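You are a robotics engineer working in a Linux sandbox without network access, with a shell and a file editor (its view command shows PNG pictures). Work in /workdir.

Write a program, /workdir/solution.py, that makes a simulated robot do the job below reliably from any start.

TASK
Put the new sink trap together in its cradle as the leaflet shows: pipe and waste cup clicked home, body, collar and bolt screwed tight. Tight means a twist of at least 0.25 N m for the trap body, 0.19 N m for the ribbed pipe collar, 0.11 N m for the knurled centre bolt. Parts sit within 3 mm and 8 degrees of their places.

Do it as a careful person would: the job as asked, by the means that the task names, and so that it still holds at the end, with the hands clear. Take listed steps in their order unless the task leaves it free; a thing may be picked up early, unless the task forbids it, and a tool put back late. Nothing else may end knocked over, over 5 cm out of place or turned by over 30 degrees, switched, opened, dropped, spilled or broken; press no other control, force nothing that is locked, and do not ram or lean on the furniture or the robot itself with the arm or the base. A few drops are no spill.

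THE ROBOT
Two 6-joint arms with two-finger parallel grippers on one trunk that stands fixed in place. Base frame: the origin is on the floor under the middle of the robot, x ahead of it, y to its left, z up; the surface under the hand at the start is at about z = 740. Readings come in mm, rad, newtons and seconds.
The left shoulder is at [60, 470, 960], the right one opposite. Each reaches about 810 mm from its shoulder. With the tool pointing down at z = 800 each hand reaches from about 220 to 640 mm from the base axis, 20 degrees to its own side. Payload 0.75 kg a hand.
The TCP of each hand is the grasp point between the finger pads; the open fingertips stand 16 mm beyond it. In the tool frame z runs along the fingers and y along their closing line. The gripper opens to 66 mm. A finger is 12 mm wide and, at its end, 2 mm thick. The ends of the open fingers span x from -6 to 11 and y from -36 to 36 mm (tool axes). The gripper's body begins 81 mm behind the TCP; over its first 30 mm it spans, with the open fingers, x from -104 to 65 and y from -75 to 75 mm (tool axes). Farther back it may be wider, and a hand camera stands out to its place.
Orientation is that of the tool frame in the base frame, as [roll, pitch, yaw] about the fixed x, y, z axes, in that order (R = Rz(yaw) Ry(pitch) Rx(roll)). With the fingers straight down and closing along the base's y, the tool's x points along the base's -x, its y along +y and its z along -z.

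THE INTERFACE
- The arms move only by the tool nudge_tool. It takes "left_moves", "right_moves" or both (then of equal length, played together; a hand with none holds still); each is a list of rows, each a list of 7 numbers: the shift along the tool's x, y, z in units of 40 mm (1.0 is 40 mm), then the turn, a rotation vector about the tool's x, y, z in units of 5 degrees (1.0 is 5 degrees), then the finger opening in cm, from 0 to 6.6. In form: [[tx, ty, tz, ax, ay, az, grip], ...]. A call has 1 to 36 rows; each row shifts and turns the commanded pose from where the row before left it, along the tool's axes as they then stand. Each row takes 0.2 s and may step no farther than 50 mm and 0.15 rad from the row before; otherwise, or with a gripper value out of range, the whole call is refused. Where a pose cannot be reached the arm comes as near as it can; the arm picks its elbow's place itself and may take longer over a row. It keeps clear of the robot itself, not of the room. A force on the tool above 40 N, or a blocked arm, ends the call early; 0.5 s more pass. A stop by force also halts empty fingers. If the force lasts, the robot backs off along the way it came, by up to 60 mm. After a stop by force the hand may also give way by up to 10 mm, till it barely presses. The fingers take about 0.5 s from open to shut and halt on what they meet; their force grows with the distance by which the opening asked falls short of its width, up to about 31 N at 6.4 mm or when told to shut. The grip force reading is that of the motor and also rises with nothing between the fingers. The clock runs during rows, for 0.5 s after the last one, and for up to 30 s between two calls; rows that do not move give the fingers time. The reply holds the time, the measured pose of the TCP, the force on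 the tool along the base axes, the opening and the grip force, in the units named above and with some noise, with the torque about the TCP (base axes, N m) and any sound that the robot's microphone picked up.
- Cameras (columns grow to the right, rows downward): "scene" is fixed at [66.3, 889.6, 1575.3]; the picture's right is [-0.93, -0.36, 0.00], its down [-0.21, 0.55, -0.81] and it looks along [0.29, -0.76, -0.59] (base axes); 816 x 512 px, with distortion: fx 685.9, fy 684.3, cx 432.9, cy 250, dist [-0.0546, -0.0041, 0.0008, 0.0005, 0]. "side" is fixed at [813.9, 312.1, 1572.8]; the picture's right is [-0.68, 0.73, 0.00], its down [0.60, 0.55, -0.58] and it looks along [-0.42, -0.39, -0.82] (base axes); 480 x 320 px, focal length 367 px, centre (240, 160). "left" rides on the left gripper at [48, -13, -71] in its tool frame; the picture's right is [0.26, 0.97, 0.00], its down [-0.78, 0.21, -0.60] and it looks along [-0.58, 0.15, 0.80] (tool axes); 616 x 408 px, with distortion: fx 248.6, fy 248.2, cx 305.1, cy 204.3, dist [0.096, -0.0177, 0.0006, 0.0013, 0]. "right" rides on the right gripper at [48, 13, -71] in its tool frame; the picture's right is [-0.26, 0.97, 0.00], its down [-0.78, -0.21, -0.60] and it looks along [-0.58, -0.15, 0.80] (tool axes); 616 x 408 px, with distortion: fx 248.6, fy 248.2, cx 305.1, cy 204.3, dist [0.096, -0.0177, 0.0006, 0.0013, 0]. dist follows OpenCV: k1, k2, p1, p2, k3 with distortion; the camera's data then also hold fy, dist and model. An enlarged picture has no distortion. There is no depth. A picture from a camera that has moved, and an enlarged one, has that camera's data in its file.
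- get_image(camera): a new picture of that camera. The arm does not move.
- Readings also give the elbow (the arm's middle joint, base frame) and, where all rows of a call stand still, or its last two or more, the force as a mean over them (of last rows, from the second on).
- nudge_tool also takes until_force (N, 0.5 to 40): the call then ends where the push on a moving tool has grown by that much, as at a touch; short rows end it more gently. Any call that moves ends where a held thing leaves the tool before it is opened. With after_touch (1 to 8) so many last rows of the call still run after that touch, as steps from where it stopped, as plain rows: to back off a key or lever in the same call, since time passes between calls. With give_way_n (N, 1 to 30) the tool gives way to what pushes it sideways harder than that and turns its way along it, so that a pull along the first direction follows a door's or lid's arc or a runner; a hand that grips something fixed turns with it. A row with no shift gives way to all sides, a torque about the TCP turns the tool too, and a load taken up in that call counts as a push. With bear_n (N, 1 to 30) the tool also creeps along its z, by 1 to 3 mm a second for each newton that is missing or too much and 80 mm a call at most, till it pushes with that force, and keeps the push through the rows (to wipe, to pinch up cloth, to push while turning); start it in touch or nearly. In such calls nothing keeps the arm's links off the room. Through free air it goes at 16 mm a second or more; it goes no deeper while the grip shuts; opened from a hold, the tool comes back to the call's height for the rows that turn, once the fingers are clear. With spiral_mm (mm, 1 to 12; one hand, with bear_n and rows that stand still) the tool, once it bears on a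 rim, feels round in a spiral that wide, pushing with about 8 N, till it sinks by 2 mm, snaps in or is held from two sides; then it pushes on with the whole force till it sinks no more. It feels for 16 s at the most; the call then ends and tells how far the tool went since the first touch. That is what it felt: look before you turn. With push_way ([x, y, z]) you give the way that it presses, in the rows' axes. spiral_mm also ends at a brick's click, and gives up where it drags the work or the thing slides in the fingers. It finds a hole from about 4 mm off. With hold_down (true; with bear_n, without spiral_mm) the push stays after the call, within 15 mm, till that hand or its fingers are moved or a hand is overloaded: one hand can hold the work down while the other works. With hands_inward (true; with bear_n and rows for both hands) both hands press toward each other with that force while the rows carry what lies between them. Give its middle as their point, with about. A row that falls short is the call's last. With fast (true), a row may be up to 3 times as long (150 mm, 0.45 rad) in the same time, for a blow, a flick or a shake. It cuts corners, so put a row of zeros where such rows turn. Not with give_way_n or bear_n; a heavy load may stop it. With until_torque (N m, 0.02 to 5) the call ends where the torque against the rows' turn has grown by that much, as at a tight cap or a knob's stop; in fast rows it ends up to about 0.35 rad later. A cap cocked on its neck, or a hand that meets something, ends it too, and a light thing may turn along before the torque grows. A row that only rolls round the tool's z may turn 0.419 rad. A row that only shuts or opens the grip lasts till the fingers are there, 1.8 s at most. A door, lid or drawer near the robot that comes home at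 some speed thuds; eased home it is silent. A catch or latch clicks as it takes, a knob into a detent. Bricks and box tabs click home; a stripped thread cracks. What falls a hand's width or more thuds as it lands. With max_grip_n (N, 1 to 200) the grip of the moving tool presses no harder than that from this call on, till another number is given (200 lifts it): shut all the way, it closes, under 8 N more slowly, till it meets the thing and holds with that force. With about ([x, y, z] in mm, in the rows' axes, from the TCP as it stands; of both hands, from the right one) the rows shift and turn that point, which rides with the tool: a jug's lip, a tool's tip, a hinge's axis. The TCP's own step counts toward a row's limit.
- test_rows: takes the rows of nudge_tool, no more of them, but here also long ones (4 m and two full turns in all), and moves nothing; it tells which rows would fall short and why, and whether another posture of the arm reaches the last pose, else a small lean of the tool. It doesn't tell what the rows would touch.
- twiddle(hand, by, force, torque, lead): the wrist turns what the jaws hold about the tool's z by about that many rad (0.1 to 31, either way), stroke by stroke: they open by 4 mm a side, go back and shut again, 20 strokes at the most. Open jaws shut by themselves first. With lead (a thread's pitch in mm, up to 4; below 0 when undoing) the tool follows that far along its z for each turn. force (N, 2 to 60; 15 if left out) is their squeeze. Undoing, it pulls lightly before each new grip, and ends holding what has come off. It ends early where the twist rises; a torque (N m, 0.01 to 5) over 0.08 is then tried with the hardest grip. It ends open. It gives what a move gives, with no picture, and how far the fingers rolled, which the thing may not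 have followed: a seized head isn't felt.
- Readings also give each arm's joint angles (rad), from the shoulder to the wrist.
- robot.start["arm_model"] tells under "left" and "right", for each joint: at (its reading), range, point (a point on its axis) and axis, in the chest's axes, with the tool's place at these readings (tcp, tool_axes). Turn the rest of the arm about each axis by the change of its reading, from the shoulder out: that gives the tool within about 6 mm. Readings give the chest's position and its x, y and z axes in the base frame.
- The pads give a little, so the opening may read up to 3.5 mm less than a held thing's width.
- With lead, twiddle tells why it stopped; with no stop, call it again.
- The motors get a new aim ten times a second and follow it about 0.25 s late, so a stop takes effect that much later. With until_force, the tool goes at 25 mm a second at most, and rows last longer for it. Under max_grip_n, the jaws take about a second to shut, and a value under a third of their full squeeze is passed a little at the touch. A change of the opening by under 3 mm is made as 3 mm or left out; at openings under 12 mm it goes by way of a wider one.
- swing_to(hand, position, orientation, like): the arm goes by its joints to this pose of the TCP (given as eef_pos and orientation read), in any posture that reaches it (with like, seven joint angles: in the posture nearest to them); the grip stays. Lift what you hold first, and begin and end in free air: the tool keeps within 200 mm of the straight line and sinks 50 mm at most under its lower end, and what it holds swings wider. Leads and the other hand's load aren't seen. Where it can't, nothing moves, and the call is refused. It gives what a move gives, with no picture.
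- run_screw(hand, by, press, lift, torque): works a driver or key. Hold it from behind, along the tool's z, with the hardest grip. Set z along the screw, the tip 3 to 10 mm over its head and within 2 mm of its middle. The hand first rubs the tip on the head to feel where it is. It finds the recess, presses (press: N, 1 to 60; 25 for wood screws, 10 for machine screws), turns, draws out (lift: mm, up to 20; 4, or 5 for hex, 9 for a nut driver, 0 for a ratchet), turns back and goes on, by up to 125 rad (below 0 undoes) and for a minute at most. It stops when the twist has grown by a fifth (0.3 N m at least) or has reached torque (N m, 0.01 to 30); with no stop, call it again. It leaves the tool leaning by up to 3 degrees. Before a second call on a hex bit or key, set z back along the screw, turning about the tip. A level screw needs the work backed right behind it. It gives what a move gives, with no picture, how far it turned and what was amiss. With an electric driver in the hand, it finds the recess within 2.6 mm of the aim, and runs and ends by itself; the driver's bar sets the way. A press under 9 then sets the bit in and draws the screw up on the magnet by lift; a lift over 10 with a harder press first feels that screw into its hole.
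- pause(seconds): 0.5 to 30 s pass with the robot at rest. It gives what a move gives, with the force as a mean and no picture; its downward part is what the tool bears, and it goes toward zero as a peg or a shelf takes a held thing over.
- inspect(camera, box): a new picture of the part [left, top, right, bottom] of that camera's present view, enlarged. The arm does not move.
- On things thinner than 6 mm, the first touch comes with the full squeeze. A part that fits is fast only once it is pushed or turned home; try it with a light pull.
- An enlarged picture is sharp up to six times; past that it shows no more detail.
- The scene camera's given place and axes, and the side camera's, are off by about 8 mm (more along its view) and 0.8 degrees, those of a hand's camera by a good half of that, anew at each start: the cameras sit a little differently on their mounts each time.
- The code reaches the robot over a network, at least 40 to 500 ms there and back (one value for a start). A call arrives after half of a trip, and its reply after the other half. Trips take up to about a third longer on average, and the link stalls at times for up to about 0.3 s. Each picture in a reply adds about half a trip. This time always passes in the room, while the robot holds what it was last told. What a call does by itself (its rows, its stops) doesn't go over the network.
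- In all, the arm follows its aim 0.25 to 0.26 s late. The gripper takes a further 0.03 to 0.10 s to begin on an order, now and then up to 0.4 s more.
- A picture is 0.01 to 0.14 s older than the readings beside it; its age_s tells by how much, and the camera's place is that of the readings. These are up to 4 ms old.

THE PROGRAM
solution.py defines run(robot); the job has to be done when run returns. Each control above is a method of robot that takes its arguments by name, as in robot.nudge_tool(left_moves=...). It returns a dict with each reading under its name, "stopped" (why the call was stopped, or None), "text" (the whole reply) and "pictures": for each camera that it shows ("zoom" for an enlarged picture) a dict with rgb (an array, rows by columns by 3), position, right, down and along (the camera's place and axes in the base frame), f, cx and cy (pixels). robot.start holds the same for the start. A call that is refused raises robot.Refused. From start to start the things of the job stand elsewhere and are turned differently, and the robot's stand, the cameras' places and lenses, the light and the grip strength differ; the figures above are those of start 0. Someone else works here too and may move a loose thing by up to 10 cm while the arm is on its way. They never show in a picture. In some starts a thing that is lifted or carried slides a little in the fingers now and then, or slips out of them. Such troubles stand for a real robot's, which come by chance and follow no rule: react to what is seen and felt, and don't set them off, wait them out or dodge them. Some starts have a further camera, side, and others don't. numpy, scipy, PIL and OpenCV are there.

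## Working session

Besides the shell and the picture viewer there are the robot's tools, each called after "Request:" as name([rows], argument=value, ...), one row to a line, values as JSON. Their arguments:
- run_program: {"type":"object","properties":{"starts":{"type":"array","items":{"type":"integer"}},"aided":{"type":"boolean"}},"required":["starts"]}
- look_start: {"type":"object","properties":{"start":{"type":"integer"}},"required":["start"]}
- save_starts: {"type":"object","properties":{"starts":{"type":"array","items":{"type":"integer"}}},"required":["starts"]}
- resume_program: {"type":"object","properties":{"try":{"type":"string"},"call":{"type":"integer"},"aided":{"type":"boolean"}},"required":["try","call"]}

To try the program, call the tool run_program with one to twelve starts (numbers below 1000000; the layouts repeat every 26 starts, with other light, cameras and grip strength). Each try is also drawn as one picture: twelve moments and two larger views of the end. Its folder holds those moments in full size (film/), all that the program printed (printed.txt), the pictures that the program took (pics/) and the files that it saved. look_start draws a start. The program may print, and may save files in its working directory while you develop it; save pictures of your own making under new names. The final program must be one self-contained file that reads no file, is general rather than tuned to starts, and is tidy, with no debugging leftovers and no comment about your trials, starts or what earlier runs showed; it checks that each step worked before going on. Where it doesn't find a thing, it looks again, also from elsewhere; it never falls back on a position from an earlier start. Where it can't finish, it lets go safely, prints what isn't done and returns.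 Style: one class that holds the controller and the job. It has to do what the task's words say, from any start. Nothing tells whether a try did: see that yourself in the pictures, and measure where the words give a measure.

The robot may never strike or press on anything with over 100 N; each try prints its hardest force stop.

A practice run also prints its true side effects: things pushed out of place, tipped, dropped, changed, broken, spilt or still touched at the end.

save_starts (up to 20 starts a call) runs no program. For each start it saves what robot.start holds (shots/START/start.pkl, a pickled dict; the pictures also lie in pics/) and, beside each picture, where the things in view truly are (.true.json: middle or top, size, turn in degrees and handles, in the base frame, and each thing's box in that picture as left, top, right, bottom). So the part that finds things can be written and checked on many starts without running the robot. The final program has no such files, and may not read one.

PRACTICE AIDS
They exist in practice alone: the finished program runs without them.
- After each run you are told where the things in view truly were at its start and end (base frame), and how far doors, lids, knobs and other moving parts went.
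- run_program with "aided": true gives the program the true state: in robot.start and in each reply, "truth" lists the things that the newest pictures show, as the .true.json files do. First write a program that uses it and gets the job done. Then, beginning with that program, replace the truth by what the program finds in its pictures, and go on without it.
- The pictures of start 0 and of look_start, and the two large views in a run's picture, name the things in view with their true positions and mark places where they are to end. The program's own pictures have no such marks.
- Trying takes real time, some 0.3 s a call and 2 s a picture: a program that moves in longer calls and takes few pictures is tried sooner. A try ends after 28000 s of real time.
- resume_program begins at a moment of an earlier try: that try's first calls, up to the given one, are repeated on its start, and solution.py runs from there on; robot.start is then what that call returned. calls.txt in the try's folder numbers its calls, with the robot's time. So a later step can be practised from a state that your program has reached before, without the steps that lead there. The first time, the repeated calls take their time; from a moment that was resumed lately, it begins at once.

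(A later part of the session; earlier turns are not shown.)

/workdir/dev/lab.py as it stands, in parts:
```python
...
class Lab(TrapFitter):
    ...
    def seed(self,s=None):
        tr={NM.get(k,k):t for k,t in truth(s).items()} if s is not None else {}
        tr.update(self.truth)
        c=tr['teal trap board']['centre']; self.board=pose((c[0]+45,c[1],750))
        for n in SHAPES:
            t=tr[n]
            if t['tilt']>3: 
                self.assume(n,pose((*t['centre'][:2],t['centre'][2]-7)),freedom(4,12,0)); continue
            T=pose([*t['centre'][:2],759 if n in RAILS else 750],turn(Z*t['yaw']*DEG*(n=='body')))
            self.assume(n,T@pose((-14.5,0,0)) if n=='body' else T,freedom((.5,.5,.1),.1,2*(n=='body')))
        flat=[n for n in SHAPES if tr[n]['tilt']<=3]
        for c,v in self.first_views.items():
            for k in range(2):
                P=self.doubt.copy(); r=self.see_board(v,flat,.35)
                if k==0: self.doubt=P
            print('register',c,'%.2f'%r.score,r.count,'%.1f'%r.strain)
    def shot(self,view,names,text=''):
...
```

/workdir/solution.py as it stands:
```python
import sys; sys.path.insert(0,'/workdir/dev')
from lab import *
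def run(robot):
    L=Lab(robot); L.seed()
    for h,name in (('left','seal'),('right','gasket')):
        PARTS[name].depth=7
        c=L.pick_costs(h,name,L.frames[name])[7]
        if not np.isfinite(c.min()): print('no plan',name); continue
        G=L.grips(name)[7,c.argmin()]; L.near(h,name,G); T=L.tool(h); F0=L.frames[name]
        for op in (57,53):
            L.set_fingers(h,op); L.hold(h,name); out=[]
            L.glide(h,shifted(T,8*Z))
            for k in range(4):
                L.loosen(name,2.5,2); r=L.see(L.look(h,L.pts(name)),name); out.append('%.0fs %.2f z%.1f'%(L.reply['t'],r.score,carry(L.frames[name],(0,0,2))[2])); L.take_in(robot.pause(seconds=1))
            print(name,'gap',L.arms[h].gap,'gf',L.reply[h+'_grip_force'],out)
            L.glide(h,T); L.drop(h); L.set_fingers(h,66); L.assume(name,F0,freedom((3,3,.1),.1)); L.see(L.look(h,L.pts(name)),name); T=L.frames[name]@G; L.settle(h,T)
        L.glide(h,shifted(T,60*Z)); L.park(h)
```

Request:
run_program(starts=[0,1,5], aided=true)

```text
start 0: the program ran to its end; ended at 0 s after 0 calls; force stops 0; side effects: none; picture: runs/028_start0/film.png
truly, at the start (base frame, mm): red bowl seal middle [400.0, 135.0, 761.0], turned -90.0 degrees; blue pipe washer middle [535.0, 155.0, 762.0], turned -90.0 degrees; black waste gasket middle [395.0, -180.0, 761.0], turned -90.0 degrees; waste flange middle [432.0, -384.0, 752.0], turned 83.0 degrees; domed stopper middle [621.0, -272.0, 761.0], turned 25.0 degrees; trap body middle [351.0, 257.0, 790.0], turned 91.0 degrees; tail pipe middle [581.0, 76.0, 797.0], turned -137.0 degrees; ribbed pipe collar middle [489.0, -90.0, 761.0], turned -108.0 degrees; waste cup middle [511.0, 87.0, 773.0], turned -76.0 degrees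; knurled centre bolt middle [635.0, 23.0, 770.0], turned -77.0 degrees; trap bowl middle [525.0, -5.0, 778.0], turned -90.0 degrees; teal trap board middle [480.0, -5.0, 755.0], turned -90.0 degrees
truly, at the end (base frame, mm): red bowl seal middle [400.0, 135.0, 761.0], turned -90.0 degrees; blue pipe washer middle [535.0, 155.0, 762.0], turned -90.0 degrees; black waste gasket middle [395.0, -180.0, 761.0], turned -90.0 degrees; waste flange middle [432.0, -384.0, 752.0], turned 83.0 degrees; domed stopper middle [621.0, -272.0, 761.0], turned 25.0 degrees; trap body middle [351.0, 257.0, 790.0], turned 91.0 degrees; tail pipe middle [581.0, 76.0, 797.0], turned -137.0 degrees; ribbed pipe collar middle [489.0, -90.0, 761.0], turned -108.0 degrees; waste cup middle [511.0, 87.0, 773.0], turned -76.0 degrees; knurled centre bolt middle [635.0, 23.0, 770.0], turned -77.0 degrees; trap bowl middle [525.0, -5.0, 778.0], turned -90.0 degrees; teal trap board middle [480.0, -5.0, 755.0], turned -90.0 degrees
register scene 0.76 1384 0.0
register right 0.70 557 0.0
register left 0.75 1147 0.0
register side 0.74 1090 0.0
no plan seal
no plan gasket

start 1: the program ran to its end; ended at 0 s after 0 calls; force stops 0; side effects: none; picture: runs/028_start1/film.png
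truly, at the start (base frame, mm): red bowl seal middle [400.0, 185.0, 761.0], turned -90.0 degrees; blue pipe washer middle [535.0, 205.0, 762.0], turned -90.0 degrees; black waste gasket middle [395.0, -130.0, 761.0], turned -90.0 degrees; waste flange middle [453.0, -320.0, 756.0], turned -138.0 degrees; domed stopper middle [584.0, -226.0, 761.0], turned 141.0 degrees; trap body middle [512.0, 308.0, 790.0], turned 124.0 degrees; tail pipe middle [621.0, 219.0, 797.0], turned 36.0 degrees; ribbed pipe collar middle [492.0, -49.0, 761.0], turned -54.0 degrees; waste cup middle [339.0, -9.0, 773.0], turned 148.0 degrees; knurled centre bolt middle [604.0, -26.0, 770.0], turned 41.0 degrees; trap bowl middle [525.0, 45.0, 778.0], turned -90.0 degrees; teal trap board middle [480.0, 45.0, 755.0], turned -90.0 degrees; leaflet middle [775.0, -37.0, 873.0], turned -90.0 degrees
truly, at the end (base frame, mm): red bowl seal middle [400.0, 185.0, 761.0], turned -90.0 degrees; blue pipe washer middle [535.0, 205.0, 762.0], turned -90.0 degrees; black waste gasket middle [395.0, -130.0, 761.0], turned -90.0 degrees; waste flange middle [453.0, -320.0, 756.0], turned -138.0 degrees; domed stopper middle [584.0, -226.0, 761.0], turned 141.0 degrees; trap body middle [512.0, 308.0, 790.0], turned 124.0 degrees; tail pipe middle [621.0, 219.0, 797.0], turned 36.0 degrees; ribbed pipe collar middle [492.0, -49.0, 761.0], turned -54.0 degrees; waste cup middle [339.0, -9.0, 773.0], turned 148.0 degrees; knurled centre bolt middle [604.0, -26.0, 770.0], turned 41.0 degrees; trap bowl middle [525.0, 45.0, 778.0], turned -90.0 degrees; teal trap board middle [480.0, 45.0, 755.0], turned -90.0 degrees; leaflet middle [775.0, -37.0, 873.0], turned -90.0 degrees
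register scene 0.68 1572 0.0
register right 0.72 471 0.0
register left 0.72 1026 0.0
register side 0.57 982 0.0
no plan seal
no plan gasket

start 5: the program ran to its end; ended at 0 s after 0 calls; force stops 0; side effects: none; picture: runs/028_start5/film.png
truly, at the start (base frame, mm): red bowl seal middle [400.0, 135.0, 761.0], turned -90.0 degrees; blue pipe washer middle [535.0, 155.0, 762.0], turned -90.0 degrees; black waste gasket middle [395.0, -180.0, 761.0], turned -90.0 degrees; waste flange middle [449.0, -327.0, 757.0], turned 100.0 degrees; domed stopper middle [593.0, -338.0, 761.0], turned -47.0 degrees; trap body middle [358.0, 286.0, 790.0], turned 111.0 degrees; tail pipe middle [592.0, 34.0, 797.0], turned 131.0 degrees; ribbed pipe collar middle [504.0, -195.0, 761.0], turned -96.0 degrees; waste cup middle [331.0, -9.0, 773.0], turned -83.0 degrees; knurled centre bolt middle [614.0, -220.0, 770.0], turned -16.0 degrees; trap bowl middle [525.0, -5.0, 778.0], turned -90.0 degrees; teal trap board middle [480.0, -5.0, 755.0], turned -90.0 degrees
truly, at the end (base frame, mm): red bowl seal middle [400.0, 135.0, 761.0], turned -90.0 degrees; blue pipe washer middle [535.0, 155.0, 762.0], turned -90.0 degrees; black waste gasket middle [395.0, -180.0, 761.0], turned -90.0 degrees; waste flange middle [449.0, -327.0, 757.0], turned 100.0 degrees; domed stopper middle [593.0, -338.0, 761.0], turned -47.0 degrees; trap body middle [358.0, 286.0, 790.0], turned 111.0 degrees; tail pipe middle [592.0, 34.0, 797.0], turned 131.0 degrees; ribbed pipe collar middle [504.0, -195.0, 761.0], turned -96.0 degrees; waste cup middle [331.0, -9.0, 773.0], turned -83.0 degrees; knurled centre bolt middle [614.0, -220.0, 770.0], turned -16.0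 degrees; trap bowl middle [525.0, -5.0, 778.0], turned -90.0 degrees; teal trap board middle [480.0, -5.0, 755.0], turned -90.0 degrees
register scene 0.58 1520 0.0
register right 0.67 591 0.0
register left 0.70 905 0.0
register side 0.58 817 0.0
no plan seal
no plan gasket
```

```bash
cd /workdir; sed -i 's/PARTS\[name\].depth=7/PARTS[name].depth=10/; s/L=Lab(robot); L.seed()/L=Lab(robot); L.seed(); FITTINGS[2:]=[]/' solution.py; sed -i "s/print('register',c,'%.2f'%r.score,r.count,'%.1f'%r.strain)/print('register',c,'%.2f'%r.score,end='; ')/" dev/lab.py
```

```text
(no output)
```

Request:
run_program(starts=[0,5], aided=true)

```text
start 0: the program ran to its end; ended at 94 s after 75 calls; force stops 0; side effects: none; picture: runs/029_start0/film.png
truly, at the start (base frame, mm): red bowl seal middle [400.0, 135.0, 761.0], turned -90.0 degrees; blue pipe washer middle [535.0, 155.0, 762.0], turned -90.0 degrees; black waste gasket middle [395.0, -180.0, 761.0], turned -90.0 degrees; waste flange middle [432.0, -384.0, 752.0], turned 83.0 degrees; domed stopper middle [621.0, -272.0, 761.0], turned 25.0 degrees; trap body middle [351.0, 257.0, 790.0], turned 91.0 degrees; tail pipe middle [581.0, 76.0, 797.0], turned -137.0 degrees; ribbed pipe collar middle [489.0, -90.0, 761.0], turned -108.0 degrees; waste cup middle [511.0, 87.0, 773.0], turned -76.0 degrees; knurled centre bolt middle [635.0, 23.0, 770.0], turned -77.0 degrees; trap bowl middle [525.0, -5.0, 778.0], turned -90.0 degrees; teal trap board middle [480.0, -5.0, 755.0], turned -90.0 degrees
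truly, at the end (base frame, mm): red bowl seal middle [401.0, 135.0, 761.0], turned -94.0 degrees; blue pipe washer middle [533.0, 155.0, 762.0], turned -90.0 degrees; black waste gasket middle [395.0, -179.0, 761.0], turned -86.0 degrees; waste flange middle [430.0, -384.0, 752.0], turned 89.0 degrees; domed stopper middle [616.0, -273.0, 761.0], turned 24.0 degrees; trap body middle [349.0, 257.0, 790.0], turned 90.0 degrees; tail pipe middle [578.0, 75.0, 797.0], turned -138.0 degrees; ribbed pipe collar middle [485.0, -90.0, 761.0], turned -109.0 degrees; waste cup middle [508.0, 87.0, 773.0], turned -77.0 degrees; knurled centre bolt middle [606.0, 23.0, 759.0], turned -92.0 degrees
register scene 0.76; register right 0.70; register left 0.75; register side 0.74;   see seal near left 0.87 n241 st1.3 at [-124.9  140.2    9. ] tilt [-0.  0.] 
seal gap 57.4 gf 0.6 ['11s 0.81 z10.5', '13s 0.73 z15.7', '15s 0.72 z15.8', '17s 0.77 z16.5']
seal gap 53.1 gf 1.3 ['24s 0.74 z10.4', '26s 0.78 z15.1', '27s 0.74 z15.1', '29s 0.74 z15.5']
  see gasket near right 0.30 n242 st0.7 at [-130. -175.    9.] tilt [0. 0.] 
gasket gap 57.1 gf 0.2 ['57s 0.33 z10.6', '58s 0.31 z10.6', '60s 0.30 z10.6', '62s 0.30 z10.6']
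gasket gap 53.1 gf 0.1 ['72s 0.29 z12.5', '74s 0.31 z12.5', '75s 0.28 z12.5', '77s 0.21 z12.5']

start 5: the program ran to its end; ended at 113 s after 70 calls; force stops 0; side effects: none; picture: runs/029_start5/film.png
truly, at the start (base frame, mm): red bowl seal middle [400.0, 135.0, 761.0], turned -90.0 degrees; blue pipe washer middle [535.0, 155.0, 762.0], turned -90.0 degrees; black waste gasket middle [395.0, -180.0, 761.0], turned -90.0 degrees; waste flange middle [449.0, -327.0, 757.0], turned 100.0 degrees; domed stopper middle [593.0, -338.0, 761.0], turned -47.0 degrees; trap body middle [358.0, 286.0, 790.0], turned 111.0 degrees; tail pipe middle [592.0, 34.0, 797.0], turned 131.0 degrees; ribbed pipe collar middle [504.0, -195.0, 761.0], turned -96.0 degrees; waste cup middle [331.0, -9.0, 773.0], turned -83.0 degrees; knurled centre bolt middle [614.0, -220.0, 770.0], turned -16.0 degrees; trap bowl middle [525.0, -5.0, 778.0], turned -90.0 degrees; teal trap board middle [480.0, -5.0, 755.0], turned -90.0 degrees
truly, at the end (base frame, mm): red bowl seal middle [404.0, 121.0, 761.0], turned -95.0 degrees; blue pipe washer middle [535.0, 155.0, 762.0], turned -90.0 degrees; black waste gasket middle [399.0, -183.0, 761.0], turned -79.0 degrees; waste flange middle [449.0, -327.0, 757.0], turned 100.0 degrees; domed stopper middle [593.0, -338.0, 761.0], turned -47.0 degrees; trap body middle [358.0, 286.0, 790.0], turned 111.0 degrees; tail pipe middle [592.0, 34.0, 797.0], turned 131.0 degrees; ribbed pipe collar middle [504.0, -195.0, 761.0], turned -96.0 degrees; waste cup middle [331.0, -9.0, 773.0], turned -82.0 degrees; knurled centre bolt middle [614.0, -220.0, 770.0], turned -16.0 degrees
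register scene 0.58; register right 0.67; register left 0.70; register side 0.58;   see seal near left 0.83 n241 st0.8 at [-125.   140.1    9. ] tilt [-0. -0.] 
seal gap 57.2 gf 0.5 ['13s 0.76 z9.1', '15s 0.72 z16.2', '18s 0.71 z16.6', '21s 0.70 z16.6']
seal gap 51.1 gf 0.0 ['31s 0.73 z11.3', '34s 0.65 z15.4', '37s 0.73 z16.5', '39s 0.37 z16.5']
  see gasket near right 0.73 n242 st1.2 at [-130.2 -175.     9. ] tilt [0. 0.] 
gasket gap 56.2 gf 0.1 ['65s 0.57 z14.8', '68s 0.52 z14.6', '70s 0.51 z14.8', '73s 0.52 z15.0']
gasket gap 51.8 gf 0.9 ['89s 0.64 z17.2', '91s 0.57 z17.3', '94s 0.63 z18.3', '97s 0.62 z18.6']
```

```bash
cd /workdir; ls; wc -l src/* dev/*; cat solution.py
```

```text
dev
pics
runs
shots
solution.py
src
start0
        97 src/a_geom.py
       240 src/b_vision.py
       136 src/c_fit.py
        75 src/d_parts.py
       118 src/e_arm.py
       367 src/f_control.py
        28 src/g_job.py
         0 dev/__pycache__
        38 dev/bundle.py
        27 dev/common.py
        76 dev/kin.py
      1449 dev/kin_1.pkl
      1489 dev/kin_10.pkl
      1419 dev/kin_15.pkl
      1438 dev/kin_5.pkl
       144 dev/lab.py
         3 dev/last.sh
        39 dev/shapes0.py
        11 dev/sheet.py
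    218738 dev/state_body0.pkl
    218729 dev/state_body1.pkl
    218721 dev/state_body2.pkl
    218722 dev/state_body3.pkl
    218748 dev/state_body4.pkl
    218748 dev/state_collar0.pkl
    218744 dev/state_collar1.pkl
    218775 dev/state_pipe0.pkl
    218740 dev/state_pipe1.pkl
    218786 dev/state_pipe2.pkl
    218689 dev/state_seal0.pkl
    218677 dev/state_seal1.pkl
    218714 dev/state_seal2.pkl
    218704 dev/state_seal3.pkl
    218739 dev/state_seal4.pkl
    218771 dev/state_washer0.pkl
    218771 dev/state_washer1.pkl
    218740 dev/state_washer2.pkl
         5 dev/t.py
        35 dev/t_finger.py
         7 dev/t_k.py
        38 dev/t_kin0.py
        36 dev/t_kin1.py
        20 dev/t_kin2.py
        16 dev/t_kin3.py
        35 dev/t_kin4.py
        17 dev/t_parts.py
   3944659 total
import sys; sys.path.insert(0,'/workdir/dev')
from lab import *
def run(robot):
    L=Lab(robot); L.seed(); FITTINGS[2:]=[]
    for h,name in (('left','seal'),('right','gasket')):
        PARTS[name].depth=10
        c=L.pick_costs(h,name,L.frames[name])[7]
        if not np.isfinite(c.min()): print('no plan',name); continue
        G=L.grips(name)[7,c.argmin()]; L.near(h,name,G); T=L.tool(h); F0=L.frames[name]
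        for op in (57,53):
            L.set_fingers(h,op); L.hold(h,name); out=[]
            L.glide(h,shifted(T,8*Z))
            for k in range(4):
                L.loosen(name,2.5,2); r=L.see(L.look(h,L.pts(name)),name); out.append('%.0fs %.2f z%.1f'%(L.reply['t'],r.score,carry(L.frames[name],(0,0,2))[2])); L.take_in(robot.pause(seconds=1))
            print(name,'gap',L.arms[h].gap,'gf',L.reply[h+'_grip_force'],out)
            L.glide(h,T); L.drop(h); L.set_fingers(h,66); L.assume(name,F0,freedom((3,3,.1),.1)); L.see(L.look(h,L.pts(name)),name); T=L.frames[name]@G; L.settle(h,T)
        L.glide(h,shifted(T,60*Z)); L.park(h)wc: dev/__pycache__: Is a directory
```

```bash
cd /workdir; cat src/a_geom.py src/b_vision.py src/c_fit.py
```

```text
import itertools
from types import SimpleNamespace as Record

import cv2
import numpy as np
from scipy.spatial.transform import Rotation

DEG = np.pi / 180
X, Y, Z = np.eye(3)


# ---------------------------------------------------------------- poses (4 x 4 matrices, or arrays of them)

def turn(vector):
    """Rotation matrix of a rotation vector."""
    vector = np.asarray(vector, float)
    return Rotation.from_rotvec(vector.reshape(-1, 3)).as_matrix().reshape(vector.shape + (3,))


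def turn_vector(matrix):
    return Rotation.from_matrix(matrix[:3, :3]).as_rotvec()


def pose(place=(0, 0, 0), axes=np.eye(3)):
    place = np.asarray(place, float)
    result = np.zeros(np.broadcast_shapes(place.shape[:-1], axes.shape[:-2]) + (4, 4))
    result[..., :3, :3], result[..., :3, 3], result[..., 3, 3] = axes, place, 1
    return result


def spun(axis, angles):
    """Poses that turn about an axis through the origin."""
    return pose(axes=turn(np.multiply.outer(angles, axis)))


def inverse(a):
    return np.linalg.inv(a)


def carry(a, points):
    return np.asarray(points, float) @ a[:3, :3].T + a[:3, 3]


def shifted(a, by):
    return pose(a[..., :3, 3] + by, a[..., :3, :3])


def turned(a, vector, about):
    return pose(about, turn(vector)) @ shifted(a, -about)


def norm(v):
    return np.sqrt((np.asarray(v) ** 2).sum(-1))


def unit(v):
    return v / np.maximum(norm(v), 1e-9)[..., None]


def wrap(angle):
    return (angle + np.pi) % (2 * np.pi) - np.pi


def swing(a, b):
    """The shortest turn that takes the direction a to the direction b."""
    axis = np.cross(a, b)
    if norm(axis) < 1e-9 and a @ b < 0:
        return np.pi * unit(np.cross(a, X if abs(a[0]) < 0.7 else Y))
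    return unit(axis) * np.arctan2(norm(axis), a @ b)


def heading(v):
    return np.arctan2(v[..., 1], v[..., 0])


def lean(a):
    """The angle between a pose's z axis and the vertical."""
    return np.arccos(np.clip(a[..., 2, 2], -1, 1))


def difference(a, b):
    """The shift and the turn that lead from the pose a to the pose b."""
    return np.r_[b[:3, 3] - a[:3, 3], turn_vector(b[:3, :3] @ a[:3, :3].T)]


def straight(a, b, step):
    """Poses on the straight way from a to b, a step (mm) or a quarter of as many degrees apart."""
    change = difference(a, b)
    count = int(max(norm(change[:3]), norm(change[3:]) / DEG * 4) / step) + 1
    share = np.arange(1, count + 1)[:, None] / count
    return pose(a[:3, 3] + share * change[:3], turn(share * change[3:]) @ a[:3, :3])


def leverage(frame, about):
    """The shift and turn at a point that come of a small shift and turn of a frame along its own axes."""
    axes = frame[:3, :3]
    return np.block([[axes, np.cross(axes.T, about - frame[:3, 3]).T], [np.zeros((3, 3)), axes]])


# ---------------------------------------------------------------- solids and their outlines

def lathe(section, colour, at=np.eye(4)):
    """A solid of revolution. The section runs counter-clockwise through (radius, height, marks);
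    'c' marks a crease that shows as an edge, 'x' a face after it whose outline is not to be trusted."""
    corners = np.array([c[:2] for c in section], float)
    marks = [c[2] if len(c) > 2 else '' for c in section]
    sides = np.roll(corners, -1, 0) - corners
    middle = np.array([0, (corners[:, 1].min() + corners[:, 1].max()) / 2])
    return Record(corners=corners, sides=sides, normals=unit(sides[:, ::-1] * (1, -1)), planes=None,
                  crease=np.array(['c' in m for m in marks]), plain=np.array(['x' not in m for m in marks]),
                  middle=middle[1] * Z, radius=norm(corners - middle).max(), at=at, colour=colour, hides=True)


def prism(bottom, top, colour, skip=(), hides=True):
    """A convex solid between two polygons; skip names the edges ('bottom', 'top', 'side') that don't show."""
    bottom, top = np.array(bottom, float), np.array(top, float)
    n, middle = len(bottom), (bottom.mean(0) + top.mean(0)) / 2
    faces = [(bottom[i], bottom[(i + 1) % n], top[i]) for i in range(n)] + [bottom[:3], top[:3]]
    normals = unit(np.array([np.cross(b - a, c - a) for a, b, c in faces]))
    normals *= np.sign([normal @ (face[0] - middle) for normal, face in zip(normals, faces)])[:, None]
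    edges = [edge for i in range(n) for name, *edge in (('bottom', bottom[i], bottom[(i + 1) % n], i, n),
                                                        ('top', top[i], top[(i + 1) % n], i, n + 1),
                                                        ('side', bottom[i], top[i], i, (i - 1) % n))
             if name not in skip]
    return Record(normals=normals, planes=np.array([normal @ face[0] for normal, face in zip(normals, faces)]),
                  edges=edges, middle=middle, radius=norm(np.r_[bottom, top] - middle).max(),
                  at=np.eye(4), colour=colour, hides=hides)


def subdivide(counts):
    """For lines cut into so many pieces each: every piece's line and the share of it at its middle."""
    which = np.repeat(np.arange(len(counts)), counts)
    return which, (np.arange(len(which)) - (np.cumsum(counts) - counts)[which] + 0.5) / counts[which]


def prism_outline(solid, eye, spacing):
    """Points, tangents and outward normals of a prism's contour, in its own frame, and that they are contour."""
    if not solid.edges:
        return np.zeros((0, 10))
    a, b, first, second = map(np.array, zip(*solid.edges))
    facing = solid.normals @ eye > solid.planes
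    i, share = subdivide((norm(b - a) / spacing + 2).astype(int) * (facing[first] != facing[second]))
    return np.c_[a[i] + share[:, None] * (b - a)[i], unit(b - a)[i],
                 unit(solid.normals[first] + solid.normals[second])[i], np.ones(len(i))]


def lathe_outline(solid, eye, spacing):
    """Points, tangents and outward normals of a lathe's edges, in its own frame, and whether they are contour."""
    away, bearing = np.hypot(*eye[:2]) + 1e-6, heading(eye)
    r, z = solid.corners.T
    after, before = solid.normals, np.roll(solid.normals, 1, 0)
    shown = (r > 0) & (solid.crease | (solid.plain & np.roll(solid.plain, 1)))
    i, share = subdivide((2 * np.pi * r / spacing + 6).astype(int) * shown)
    angle = 2 * np.pi * share
    front = [n[i, 0] * (away * np.cos(angle) - r[i]) + n[i, 1] * (eye[2] - z[i]) > 0 for n in (before, after)]
    contour = (front[0] != front[1]) & (before[:, 0] * after[:, 1] > before[:, 1] * after[:, 0])[i]
    keep = contour | (front[0] & front[1] & solid.crease[i])
    i, angle, contour = i[keep], angle[keep] + bearing, contour[keep]
    c, s, out = np.cos(angle), np.sin(angle), unit(before + after)[i]
    rows = [np.stack([r[i] * c, r[i] * s, z[i], -s, c, 0 * c, out[:, 0] * c, out[:, 0] * s, out[:, 1], contour], 1)]
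    cosine = (r - after[:, 1] * (eye[2] - z) / np.maximum(after[:, 0], 0.05)) / away
    shown = solid.plain & (after[:, 0] > 0.05) & (np.abs(cosine) < 1)
    i, share = subdivide((norm(solid.sides) / spacing + 0.5).astype(int) * shown)
    flat = np.stack([solid.corners[i] + share[:, None] * solid.sides[i], unit(solid.sides)[i], after[i]], 1)
    for side in (1, -1):
        angle = bearing + side * np.arccos(cosine[i])[:, None]
        vectors = np.stack([flat[..., 0] * np.cos(angle), flat[..., 0] * np.sin(angle), flat[..., 1]], -1)
        rows.append(np.c_[vectors.reshape(-1, 9), np.ones(len(i))])
    return np.concatenate(rows)


def blocked(solid, points, eye):
    """Which of the points the solid hides from the eye, all in the solid's frame."""
    rays = eye - points
    with np.errstate(divide='ignore', invalid='ignore'):
        if solid.planes is not None:
            slope = rays @ solid.normals.T
            cut = (solid.planes - points @ solid.normals.T) / slope
            enter = np.where(slope < 0, cut, 0).max(1, initial=0)
            return enter < np.where(slope > 0, cut, 1).min(1, initial=1)
        rise = np.where(np.abs(solid.sides[:, 1]) < 1e-3, 1e-3, solid.sides[:, 1])
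        taper, height = solid.sides[:, 0] / rise, points[:, 2:] - solid.corners[:, 1]
        r, growth = solid.corners[:, 0] + taper * height, taper * rays[:, 2:]
        a = (rays[:, :2] ** 2).sum(1)[:, None] - growth ** 2
        b = (rays[:, :2] * points[:, :2]).sum(1)[:, None] - r * growth
        root = np.sqrt(b * b - a * ((points[:, :2] ** 2).sum(1)[:, None] - r * r))
        hit = np.zeros(len(points), bool)
        for t in ((root - b) / a, (-root - b) / a):
            share = (height + t * rays[:, 2:]) / rise
            hit |= ((t > 0) & (t < 1) & (share >= 0) & (share <= 1)).any(1)
    return hit


def in_sight(points, eye, solids):
    """Which of the points none of the solids hides from the eye."""
    free = np.ones(len(points), bool)
    if len(solids) and len(points):
        middles = np.array([carry(solid.at, solid.middle) for solid in solids]) - eye
        radii = np.array([solid.radius for solid in solids])
        radii *= [solid.hides for solid in solids]
        along = unit(points - eye) @ middles.T
        near = ((middles ** 2).sum(1) - along ** 2 < radii ** 2) & (along - radii < norm(points - eye)[:, None])
        for k in np.flatnonzero(near.any(0)):
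            chosen, back = near[:, k] & free, inverse(solids[k].at)
            free[chosen] = ~blocked(solids[k], carry(back, points[chosen]), carry(back, eye))
    return free


def placed(solids, at):
    """Copies of the solids, moved by a pose."""
    return [Record(**{**vars(solid), 'at': at @ solid.at}) for solid in solids]


def outline(solids, view, apart, others=()):
    """The edge points, so many pixels or mm apart, that the view should show of the solids, with the others in the way."""
    eye, rows = view.pose[:3, 3], []
    for solid in solids:
        spacing = apart * max(0.6, pixel_size(view, carry(solid.at, solid.middle)))
        part = (lathe_outline if solid.planes is None else prism_outline)(solid, carry(inverse(solid.at), eye), spacing)
        vectors = (part[:, :9].reshape(-1, 3) @ solid.at[:3, :3].T).reshape(-1, 9)
        vectors[:, :3] += solid.at[:3, 3]
        rows.append(np.c_[vectors, part[:, 9], np.full(len(part), solid.colour)])
    rows = np.concatenate(rows)
    rows = rows[in_sight(rows[:, :3] + 0.1 * rows[:, 6:9], eye, solids)]
    whole = len(rows)
    rows = rows[in_picture(view, rows[:, :3], 3)]
    rows = rows[in_sight(rows[:, :3] + 0.7 * rows[:, 6:9], eye, others)]
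    points = rows[:, :3]
    pixels, ahead, outside = project(view, np.array([points, points + 0.1 * rows[:, 3:6], points + 0.1 * rows[:, 6:9]]))
    across = unit(ahead - pixels)[:, ::-1] * (1, -1)
    across *= np.where(((outside - pixels) * across).sum(1) < 0, -1, 1)[:, None]
    return Record(points=points, pixels=pixels, across=across, contour=rows[:, 9] > 0,
                  colours=rows[:, 10].astype(int), whole=whole)


# ---------------------------------------------------------------- pictures

WHITE, STEEL, RED, BLUE, BLACK, BRASS, TEAL, CHROME = range(8)


def make_view(picture):
    axes = Rotation.from_matrix(np.c_[picture['right'], picture['down'], picture['along']]).as_matrix()
    given = pose(picture['position'], axes)
    lens = np.zeros(5) if picture.get('dist') is None else np.asarray(picture['dist'], float)
    return Record(given=given, pose=given, focal=np.array([picture['f'], picture.get('fy') or picture['f']]),
                  centre=np.array([picture['cx'], picture['cy']]) - 0.5, lens=lens,
                  rgb=np.asarray(picture['rgb'])[..., :3].astype(np.float32), cache={},
                  size=np.array(np.shape(picture['rgb'])[1::-1]))


def project(view, points):
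    local = carry(inverse(view.pose), points)
    flat = np.clip(local[..., :2] / np.maximum(local[..., 2:], 1e-3), -20, 20)
    if view.lens.any():
        k1, k2, p1, p2, k3 = view.lens
        x, y = flat[..., 0], flat[..., 1]
        r2 = np.minimum(x * x + y * y, 3.0)
        gain = 1 + r2 * (k1 + r2 * (k2 + r2 * k3))
        flat = np.stack([x * gain + 2 * p1 * x * y + p2 * (r2 + 2 * x * x),
                         y * gain + p1 * (r2 + 2 * y * y) + 2 * p2 * x * y], -1)
    return flat * view.focal + view.centre


def in_picture(view, points, border=0):
    pixels = project(view, points)
    ahead = (points - view.pose[:3, 3]) @ view.pose[:3, 2] > 10
    return ahead & (pixels > border).all(-1) & (pixels < view.size - 1 - border).all(-1)


def ground(view, pixels, height):
    """Where the lines of sight through the pixels meet a level plane."""
    camera = np.array([[view.focal[0], 0, view.centre[0]], [0, view.focal[1], view.centre[1]], [0, 0, 1]])
    flat = cv2.undistortPoints(np.asarray(pixels, float).reshape(-1, 1, 2), camera, view.lens)[:, 0]
    rays = np.c_[flat, np.ones(len(flat))] @ view.pose[:3, :3].T
    return view.pose[:3, 3] + rays * ((height - view.pose[2, 3]) / np.minimum(rays[:, 2:], -1e-3))


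def likeness(rgb, colour):
    """How well, from 0 to 1, the pixels suit a material."""
    r, g, b = np.moveaxis(np.log(rgb + 12), -1, 0)
    light, cool = (r + g + b) / 3, (g + b) / 2 - r
    if colour in (WHITE, STEEL):
        fit = np.minimum((0.42 - np.abs(cool)) / 0.2, (light - (3.9 if colour == WHITE else 3.6)) / 0.5)
    elif colour == RED:
        fit = (r - np.maximum(g, b) - 0.15) / 0.3
    elif colour == BLUE:
        fit = (b - np.maximum(g, r) - 0.2) / 0.25
    elif colour == BLACK:
        fit = np.minimum((0.3 - cool) / 0.15, (4.6 - light) / 0.4)
    elif colour == BRASS:
        fit = ((r + g) / 2 - b - 0.15) / 0.3
    elif colour == TEAL:
        fit = np.minimum((cool - 0.15) / 0.15, (0.35 - np.abs(b - g)) / 0.1)
    else:
        fit = np.ones_like(light)
    return np.clip(fit, 0, 1)


def smoothed(view, blur):
    key = round(np.log2(blur) * 2)
    if key not in view.cache:
        view.cache[key] = cv2.GaussianBlur(view.rgb, (0, 0), 2 ** (key / 2))
    return view.cache[key]


def sample(image, pixels):
    return cv2.remap(image, pixels.astype(np.float32), None, cv2.INTER_LINEAR, borderMode=cv2.BORDER_REPLICATE)


def edge_strength(view, edges, step, reach):
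    """The strength, from 0 to 1, of a suitable edge at each step along each point's normal, and its raw slope."""
    image = smoothed(view, max(0.5, 0.6 * step))
    offsets = step * np.arange(-reach - 3, reach + 2)
    line = edges.pixels[:, None] + offsets[:, None] * edges.across[:, None]
    sideways = step * edges.across[:, None, ::-1] * (1, -1)
    strips = [sample(image, line + k * sideways) for k in (-1.2, 0, 1.2)]
    rgb = sum(strips) / 3
    tone = np.sqrt(rgb + 8)
    slope = norm(tone[:, 4:] - tone[:, 2:-2])
    stray = norm(np.sqrt(strips[0] + 8) - np.sqrt(strips[2] + 8))[:, 3:-1]
    strength = np.maximum(slope - 0.6 * stray, 0) ** 2
    strength = strength / (strength + 0.5 ** 2)
    for colour in set(edges.colours):
        chosen = (edges.colours == colour) & edges.contour
        strength[chosen] *= 0.15 + 0.85 * likeness(rgb[chosen, 1:-3], colour)
    return strength, norm(rgb[:, 4:] - rgb[:, 2:-2])


def motion(view, edges, about):
    """Pixels that each edge point moves for a shift and a turn of its solid about a point."""
    flow = np.stack([project(view, edges.points + 0.01 * axis) - edges.pixels for axis in (X, Y, Z)], -1) / 0.01
    return np.concatenate([flow, np.cross((edges.points - about)[:, None], flow)], -1)


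def pixel_size(view, point):
    """The width of a pixel at the point, in mm."""
    return norm(point - view.pose[:3, 3]) / view.focal[0]


# ---------------------------------------------------------------- fitting solids to pictures

def edge_maps(view, step):
    """The picture at a coarser step, and its edge strength across each of eight directions."""
    key = ('maps', step)
    if key not in view.cache:
        size = np.maximum(view.size // step, 4).astype(int)
        image = smoothed(view, max(0.5, 0.5 * step))
        rgb = cv2.warpAffine(image, np.array([[1 / step, 0, 0], [0, 1 / step, 0]]), tuple(size))
        tone = np.sqrt(rgb + 8)
        dx, dy = (cv2.Sobel(tone, cv2.CV_32F, *order) / 4 for order in ((1, 0), (0, 1)))
        slopes = np.array([norm(dx * np.cos(a) + dy * np.sin(a)) for a in np.arange(8) * np.pi / 8], np.float32)
        maps = np.maximum(slopes - 0.8 * np.roll(slopes, 4, 0), 0) ** 2
        maps = 0.6 * maps / (maps + 0.6 ** 2) + 0.4 * maps / (maps + 3.0 ** 2)
        maps[:, [0, -1]] = maps[:, :, [0, -1]] = 0.15
        view.cache[key] = rgb, maps
    return view.cache[key]


def match(view, edges, pixels, step):
    """The mean edge strength for each of many placings (first axis) of the edge points."""
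    rgb, maps = edge_maps(view, step)
    height, width = maps.shape[1:]

    def index(at):
        at = np.rint(at / step).astype(np.int32)
        return np.clip(at[..., 1], 0, height - 1) * width + np.clip(at[..., 0], 0, width - 1)

    direction = np.rint(np.arctan2(edges.across[:, 1], edges.across[:, 0]) / (np.pi / 8)).astype(int) % 8
    strength = maps.ravel()[direction * height * width + index(pixels)]
    for colour in set(edges.colours):
        key = ('like', step, colour)
        if key not in view.cache:
            view.cache[key] = (0.15 + 0.85 * likeness(rgb, colour)).ravel()
        chosen = edges.colours == colour
        inside = pixels[:, chosen] - 1.3 * step * edges.across[chosen] * edges.contour[chosen, None]
        strength[:, chosen] *= view.cache[key][index(inside)]
    return strength.mean(1)


def moved(at, change, about):
    return shifted(turned(at, change[3:], about), change[:3])


def freedom(shift, tilt, spin=0.0, axes=np.eye(3)):
    """Columns of one standard deviation each: shifts in mm and turns in degrees along the given axes."""
    result = np.zeros((6, 6))
    result[:3, :3] = axes * shift
    result[3:, 3:] = axes * (np.r_[np.ones(2) * tilt, spin] * DEG)
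    return result


def search(solids, at, view, loose, about, others, count=3):
    """The few most promising changes of pose within the freedom, by random trials that close in on the best."""
    size = pixel_size(view, about)
    edges = outline(placed(solids, at), view, 4, others)
    if len(edges.points) < 12:
        return []
    flow = motion(view, edges, about) @ loose
    spread, mix = np.linalg.svd((flow * edges.across[..., None]).sum(1) / np.sqrt(len(flow)), full_matrices=False)[1:]
    if spread[0] < max(0.7, 0.25 / size):
        return []
    loose, flow = loose @ mix.T, (flow @ mix.T).reshape(-1, 6).astype(np.float32)
    random = np.random.default_rng(0)
    fine = 2 ** max(0, round(np.log2(0.6 / size)))
    coarse = int(np.clip(2 ** round(np.log2(max(spread[0] / 5, 1))), fine, max(fine, 2 ** int(np.log2(2.6 / size + 1)))))

    def rate(trials, step):
        pixels = edges.pixels.astype(np.float32) + (trials.astype(np.float32) @ flow.T).reshape(len(trials), -1, 2)
        return match(view, edges, pixels, step) - 0.004 * (trials ** 2).sum(1)

    number = int(np.clip(np.prod(np.maximum(3 * spread / coarse, 1)), 200, 5000))
    trials = random.normal(size=(number, 6)) * np.where(spread > 0.4 * spread[0], 1.3, 0.9)
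    trials[0] = 0
    for step, keep in ((coarse, 30), (coarse, 16), (max(fine, coarse // 2), 8), (fine, 6)):
        trials, best = trials[np.argsort(-rate(trials, step))], []
        while len(trials) and len(best) < min(keep, number // 40):
            best.append(trials[0])
            trials = trials[norm((trials - trials[0]) * spread) > step]
        jitter = random.normal(size=(len(best), 40, 6)) * np.minimum(0.7 * step / np.maximum(spread, 1e-6), 0.6)
        jitter[:, 0] = 0
        tried = np.array(best)[:, None] + jitter
        scores = rate(tried.reshape(-1, 6), step).reshape(len(best), -1)
        trials = np.take_along_axis(tried, np.argsort(-scores, 1)[:, :3, None], 1).reshape(-1, 6)
    return [loose @ trial for trial in best[:count]]


def refine(solids, at, views, loose, about, others, start, widths):
    """Least squares on the nearest edges, within narrowing widths (mm)."""
    state = np.linalg.lstsq(loose, start, rcond=1e-6)[0]
    result = Record(pose=at, change=np.zeros(6), score=0.0, count=0, seen=0.0, spread=loose @ loose.T, strain=0.0)
    for width in widths:
        now = moved(at, loose @ state, about)
        pivot = about + (loose @ state)[:3]
        batches, whole = [], 0
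        for view in views:
            size = pixel_size(view, pivot)
            edges = outline(placed(solids, now), view, 2.5, others)
            whole += edges.whole
            if len(edges.points):
                step = max(0.8, 0.55 * width / size)
                strength, slope = edge_strength(view, edges, step, 6)
                left, middle, right = slope[:, :-2], slope[:, 1:-1], slope[:, 2:]
                peak = (middle >= left) & (middle > right)
                where = np.arange(-5, 6) + np.where(peak, (left - right) / np.minimum(2 * (left - 2 * middle + right), -1e-6), 0)
                weight = peak * strength[:, 1:-1]
                batches.append(((motion(view, edges, pivot) * edges.across[..., None]).sum(1) @ loose / step,
                                where, weight, weight * np.sqrt(middle / (slope.max(1, keepdims=True) + 1e-6))))
        if sum(len(batch[0]) for batch in batches) < 12:
            return result
        slopes, where, strength, weight = (np.concatenate(column) for column in zip(*batches))
        rows, change = np.arange(len(where)), np.zeros(6)
        for sigma in (2.2, 1.6, 1.2, 0.9, 0.9):
            miss = where - (slopes @ change)[:, None]
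            votes = weight * np.exp(-0.5 * (miss / sigma) ** 2)
            pick = votes.argmax(1)
            trust = votes[rows, pick] * 0.25
            normal = slopes.T @ (slopes * trust[:, None]) + np.eye(6)
            change = np.linalg.solve(normal, slopes.T @ (trust * where[rows, pick]) - state)
        state = state + change
        support = (strength * np.exp(-0.5 * (miss / 1.0) ** 2)).max(1)
        result = Record(pose=moved(at, loose @ state, about), change=loose @ state, score=float(support.mean()),
                        count=len(rows), seen=len(rows) / max(whole, 1), strain=float(state @ state),
                        spread=loose @ np.linalg.solve(normal, loose.T))
    return result


def fit(solids, at, views, loose, centre=(0, 0, 0), others=()):
    """The pose near a guess at which the solids' outline best suits the views."""
    about = carry(at, centre)
    starts = [np.zeros(6)] + search(solids, at, views[0], loose, about, others)
    rough = [refine(solids, at, views, loose, about, others, start, (0.9, 0.5)) for start in starts]
    best = max(rough, key=lambda r: r.score - 0.004 * r.strain)
    return refine(solids, at, views, loose, about, others, best.change, (0.5, 0.3, 0.2))
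```

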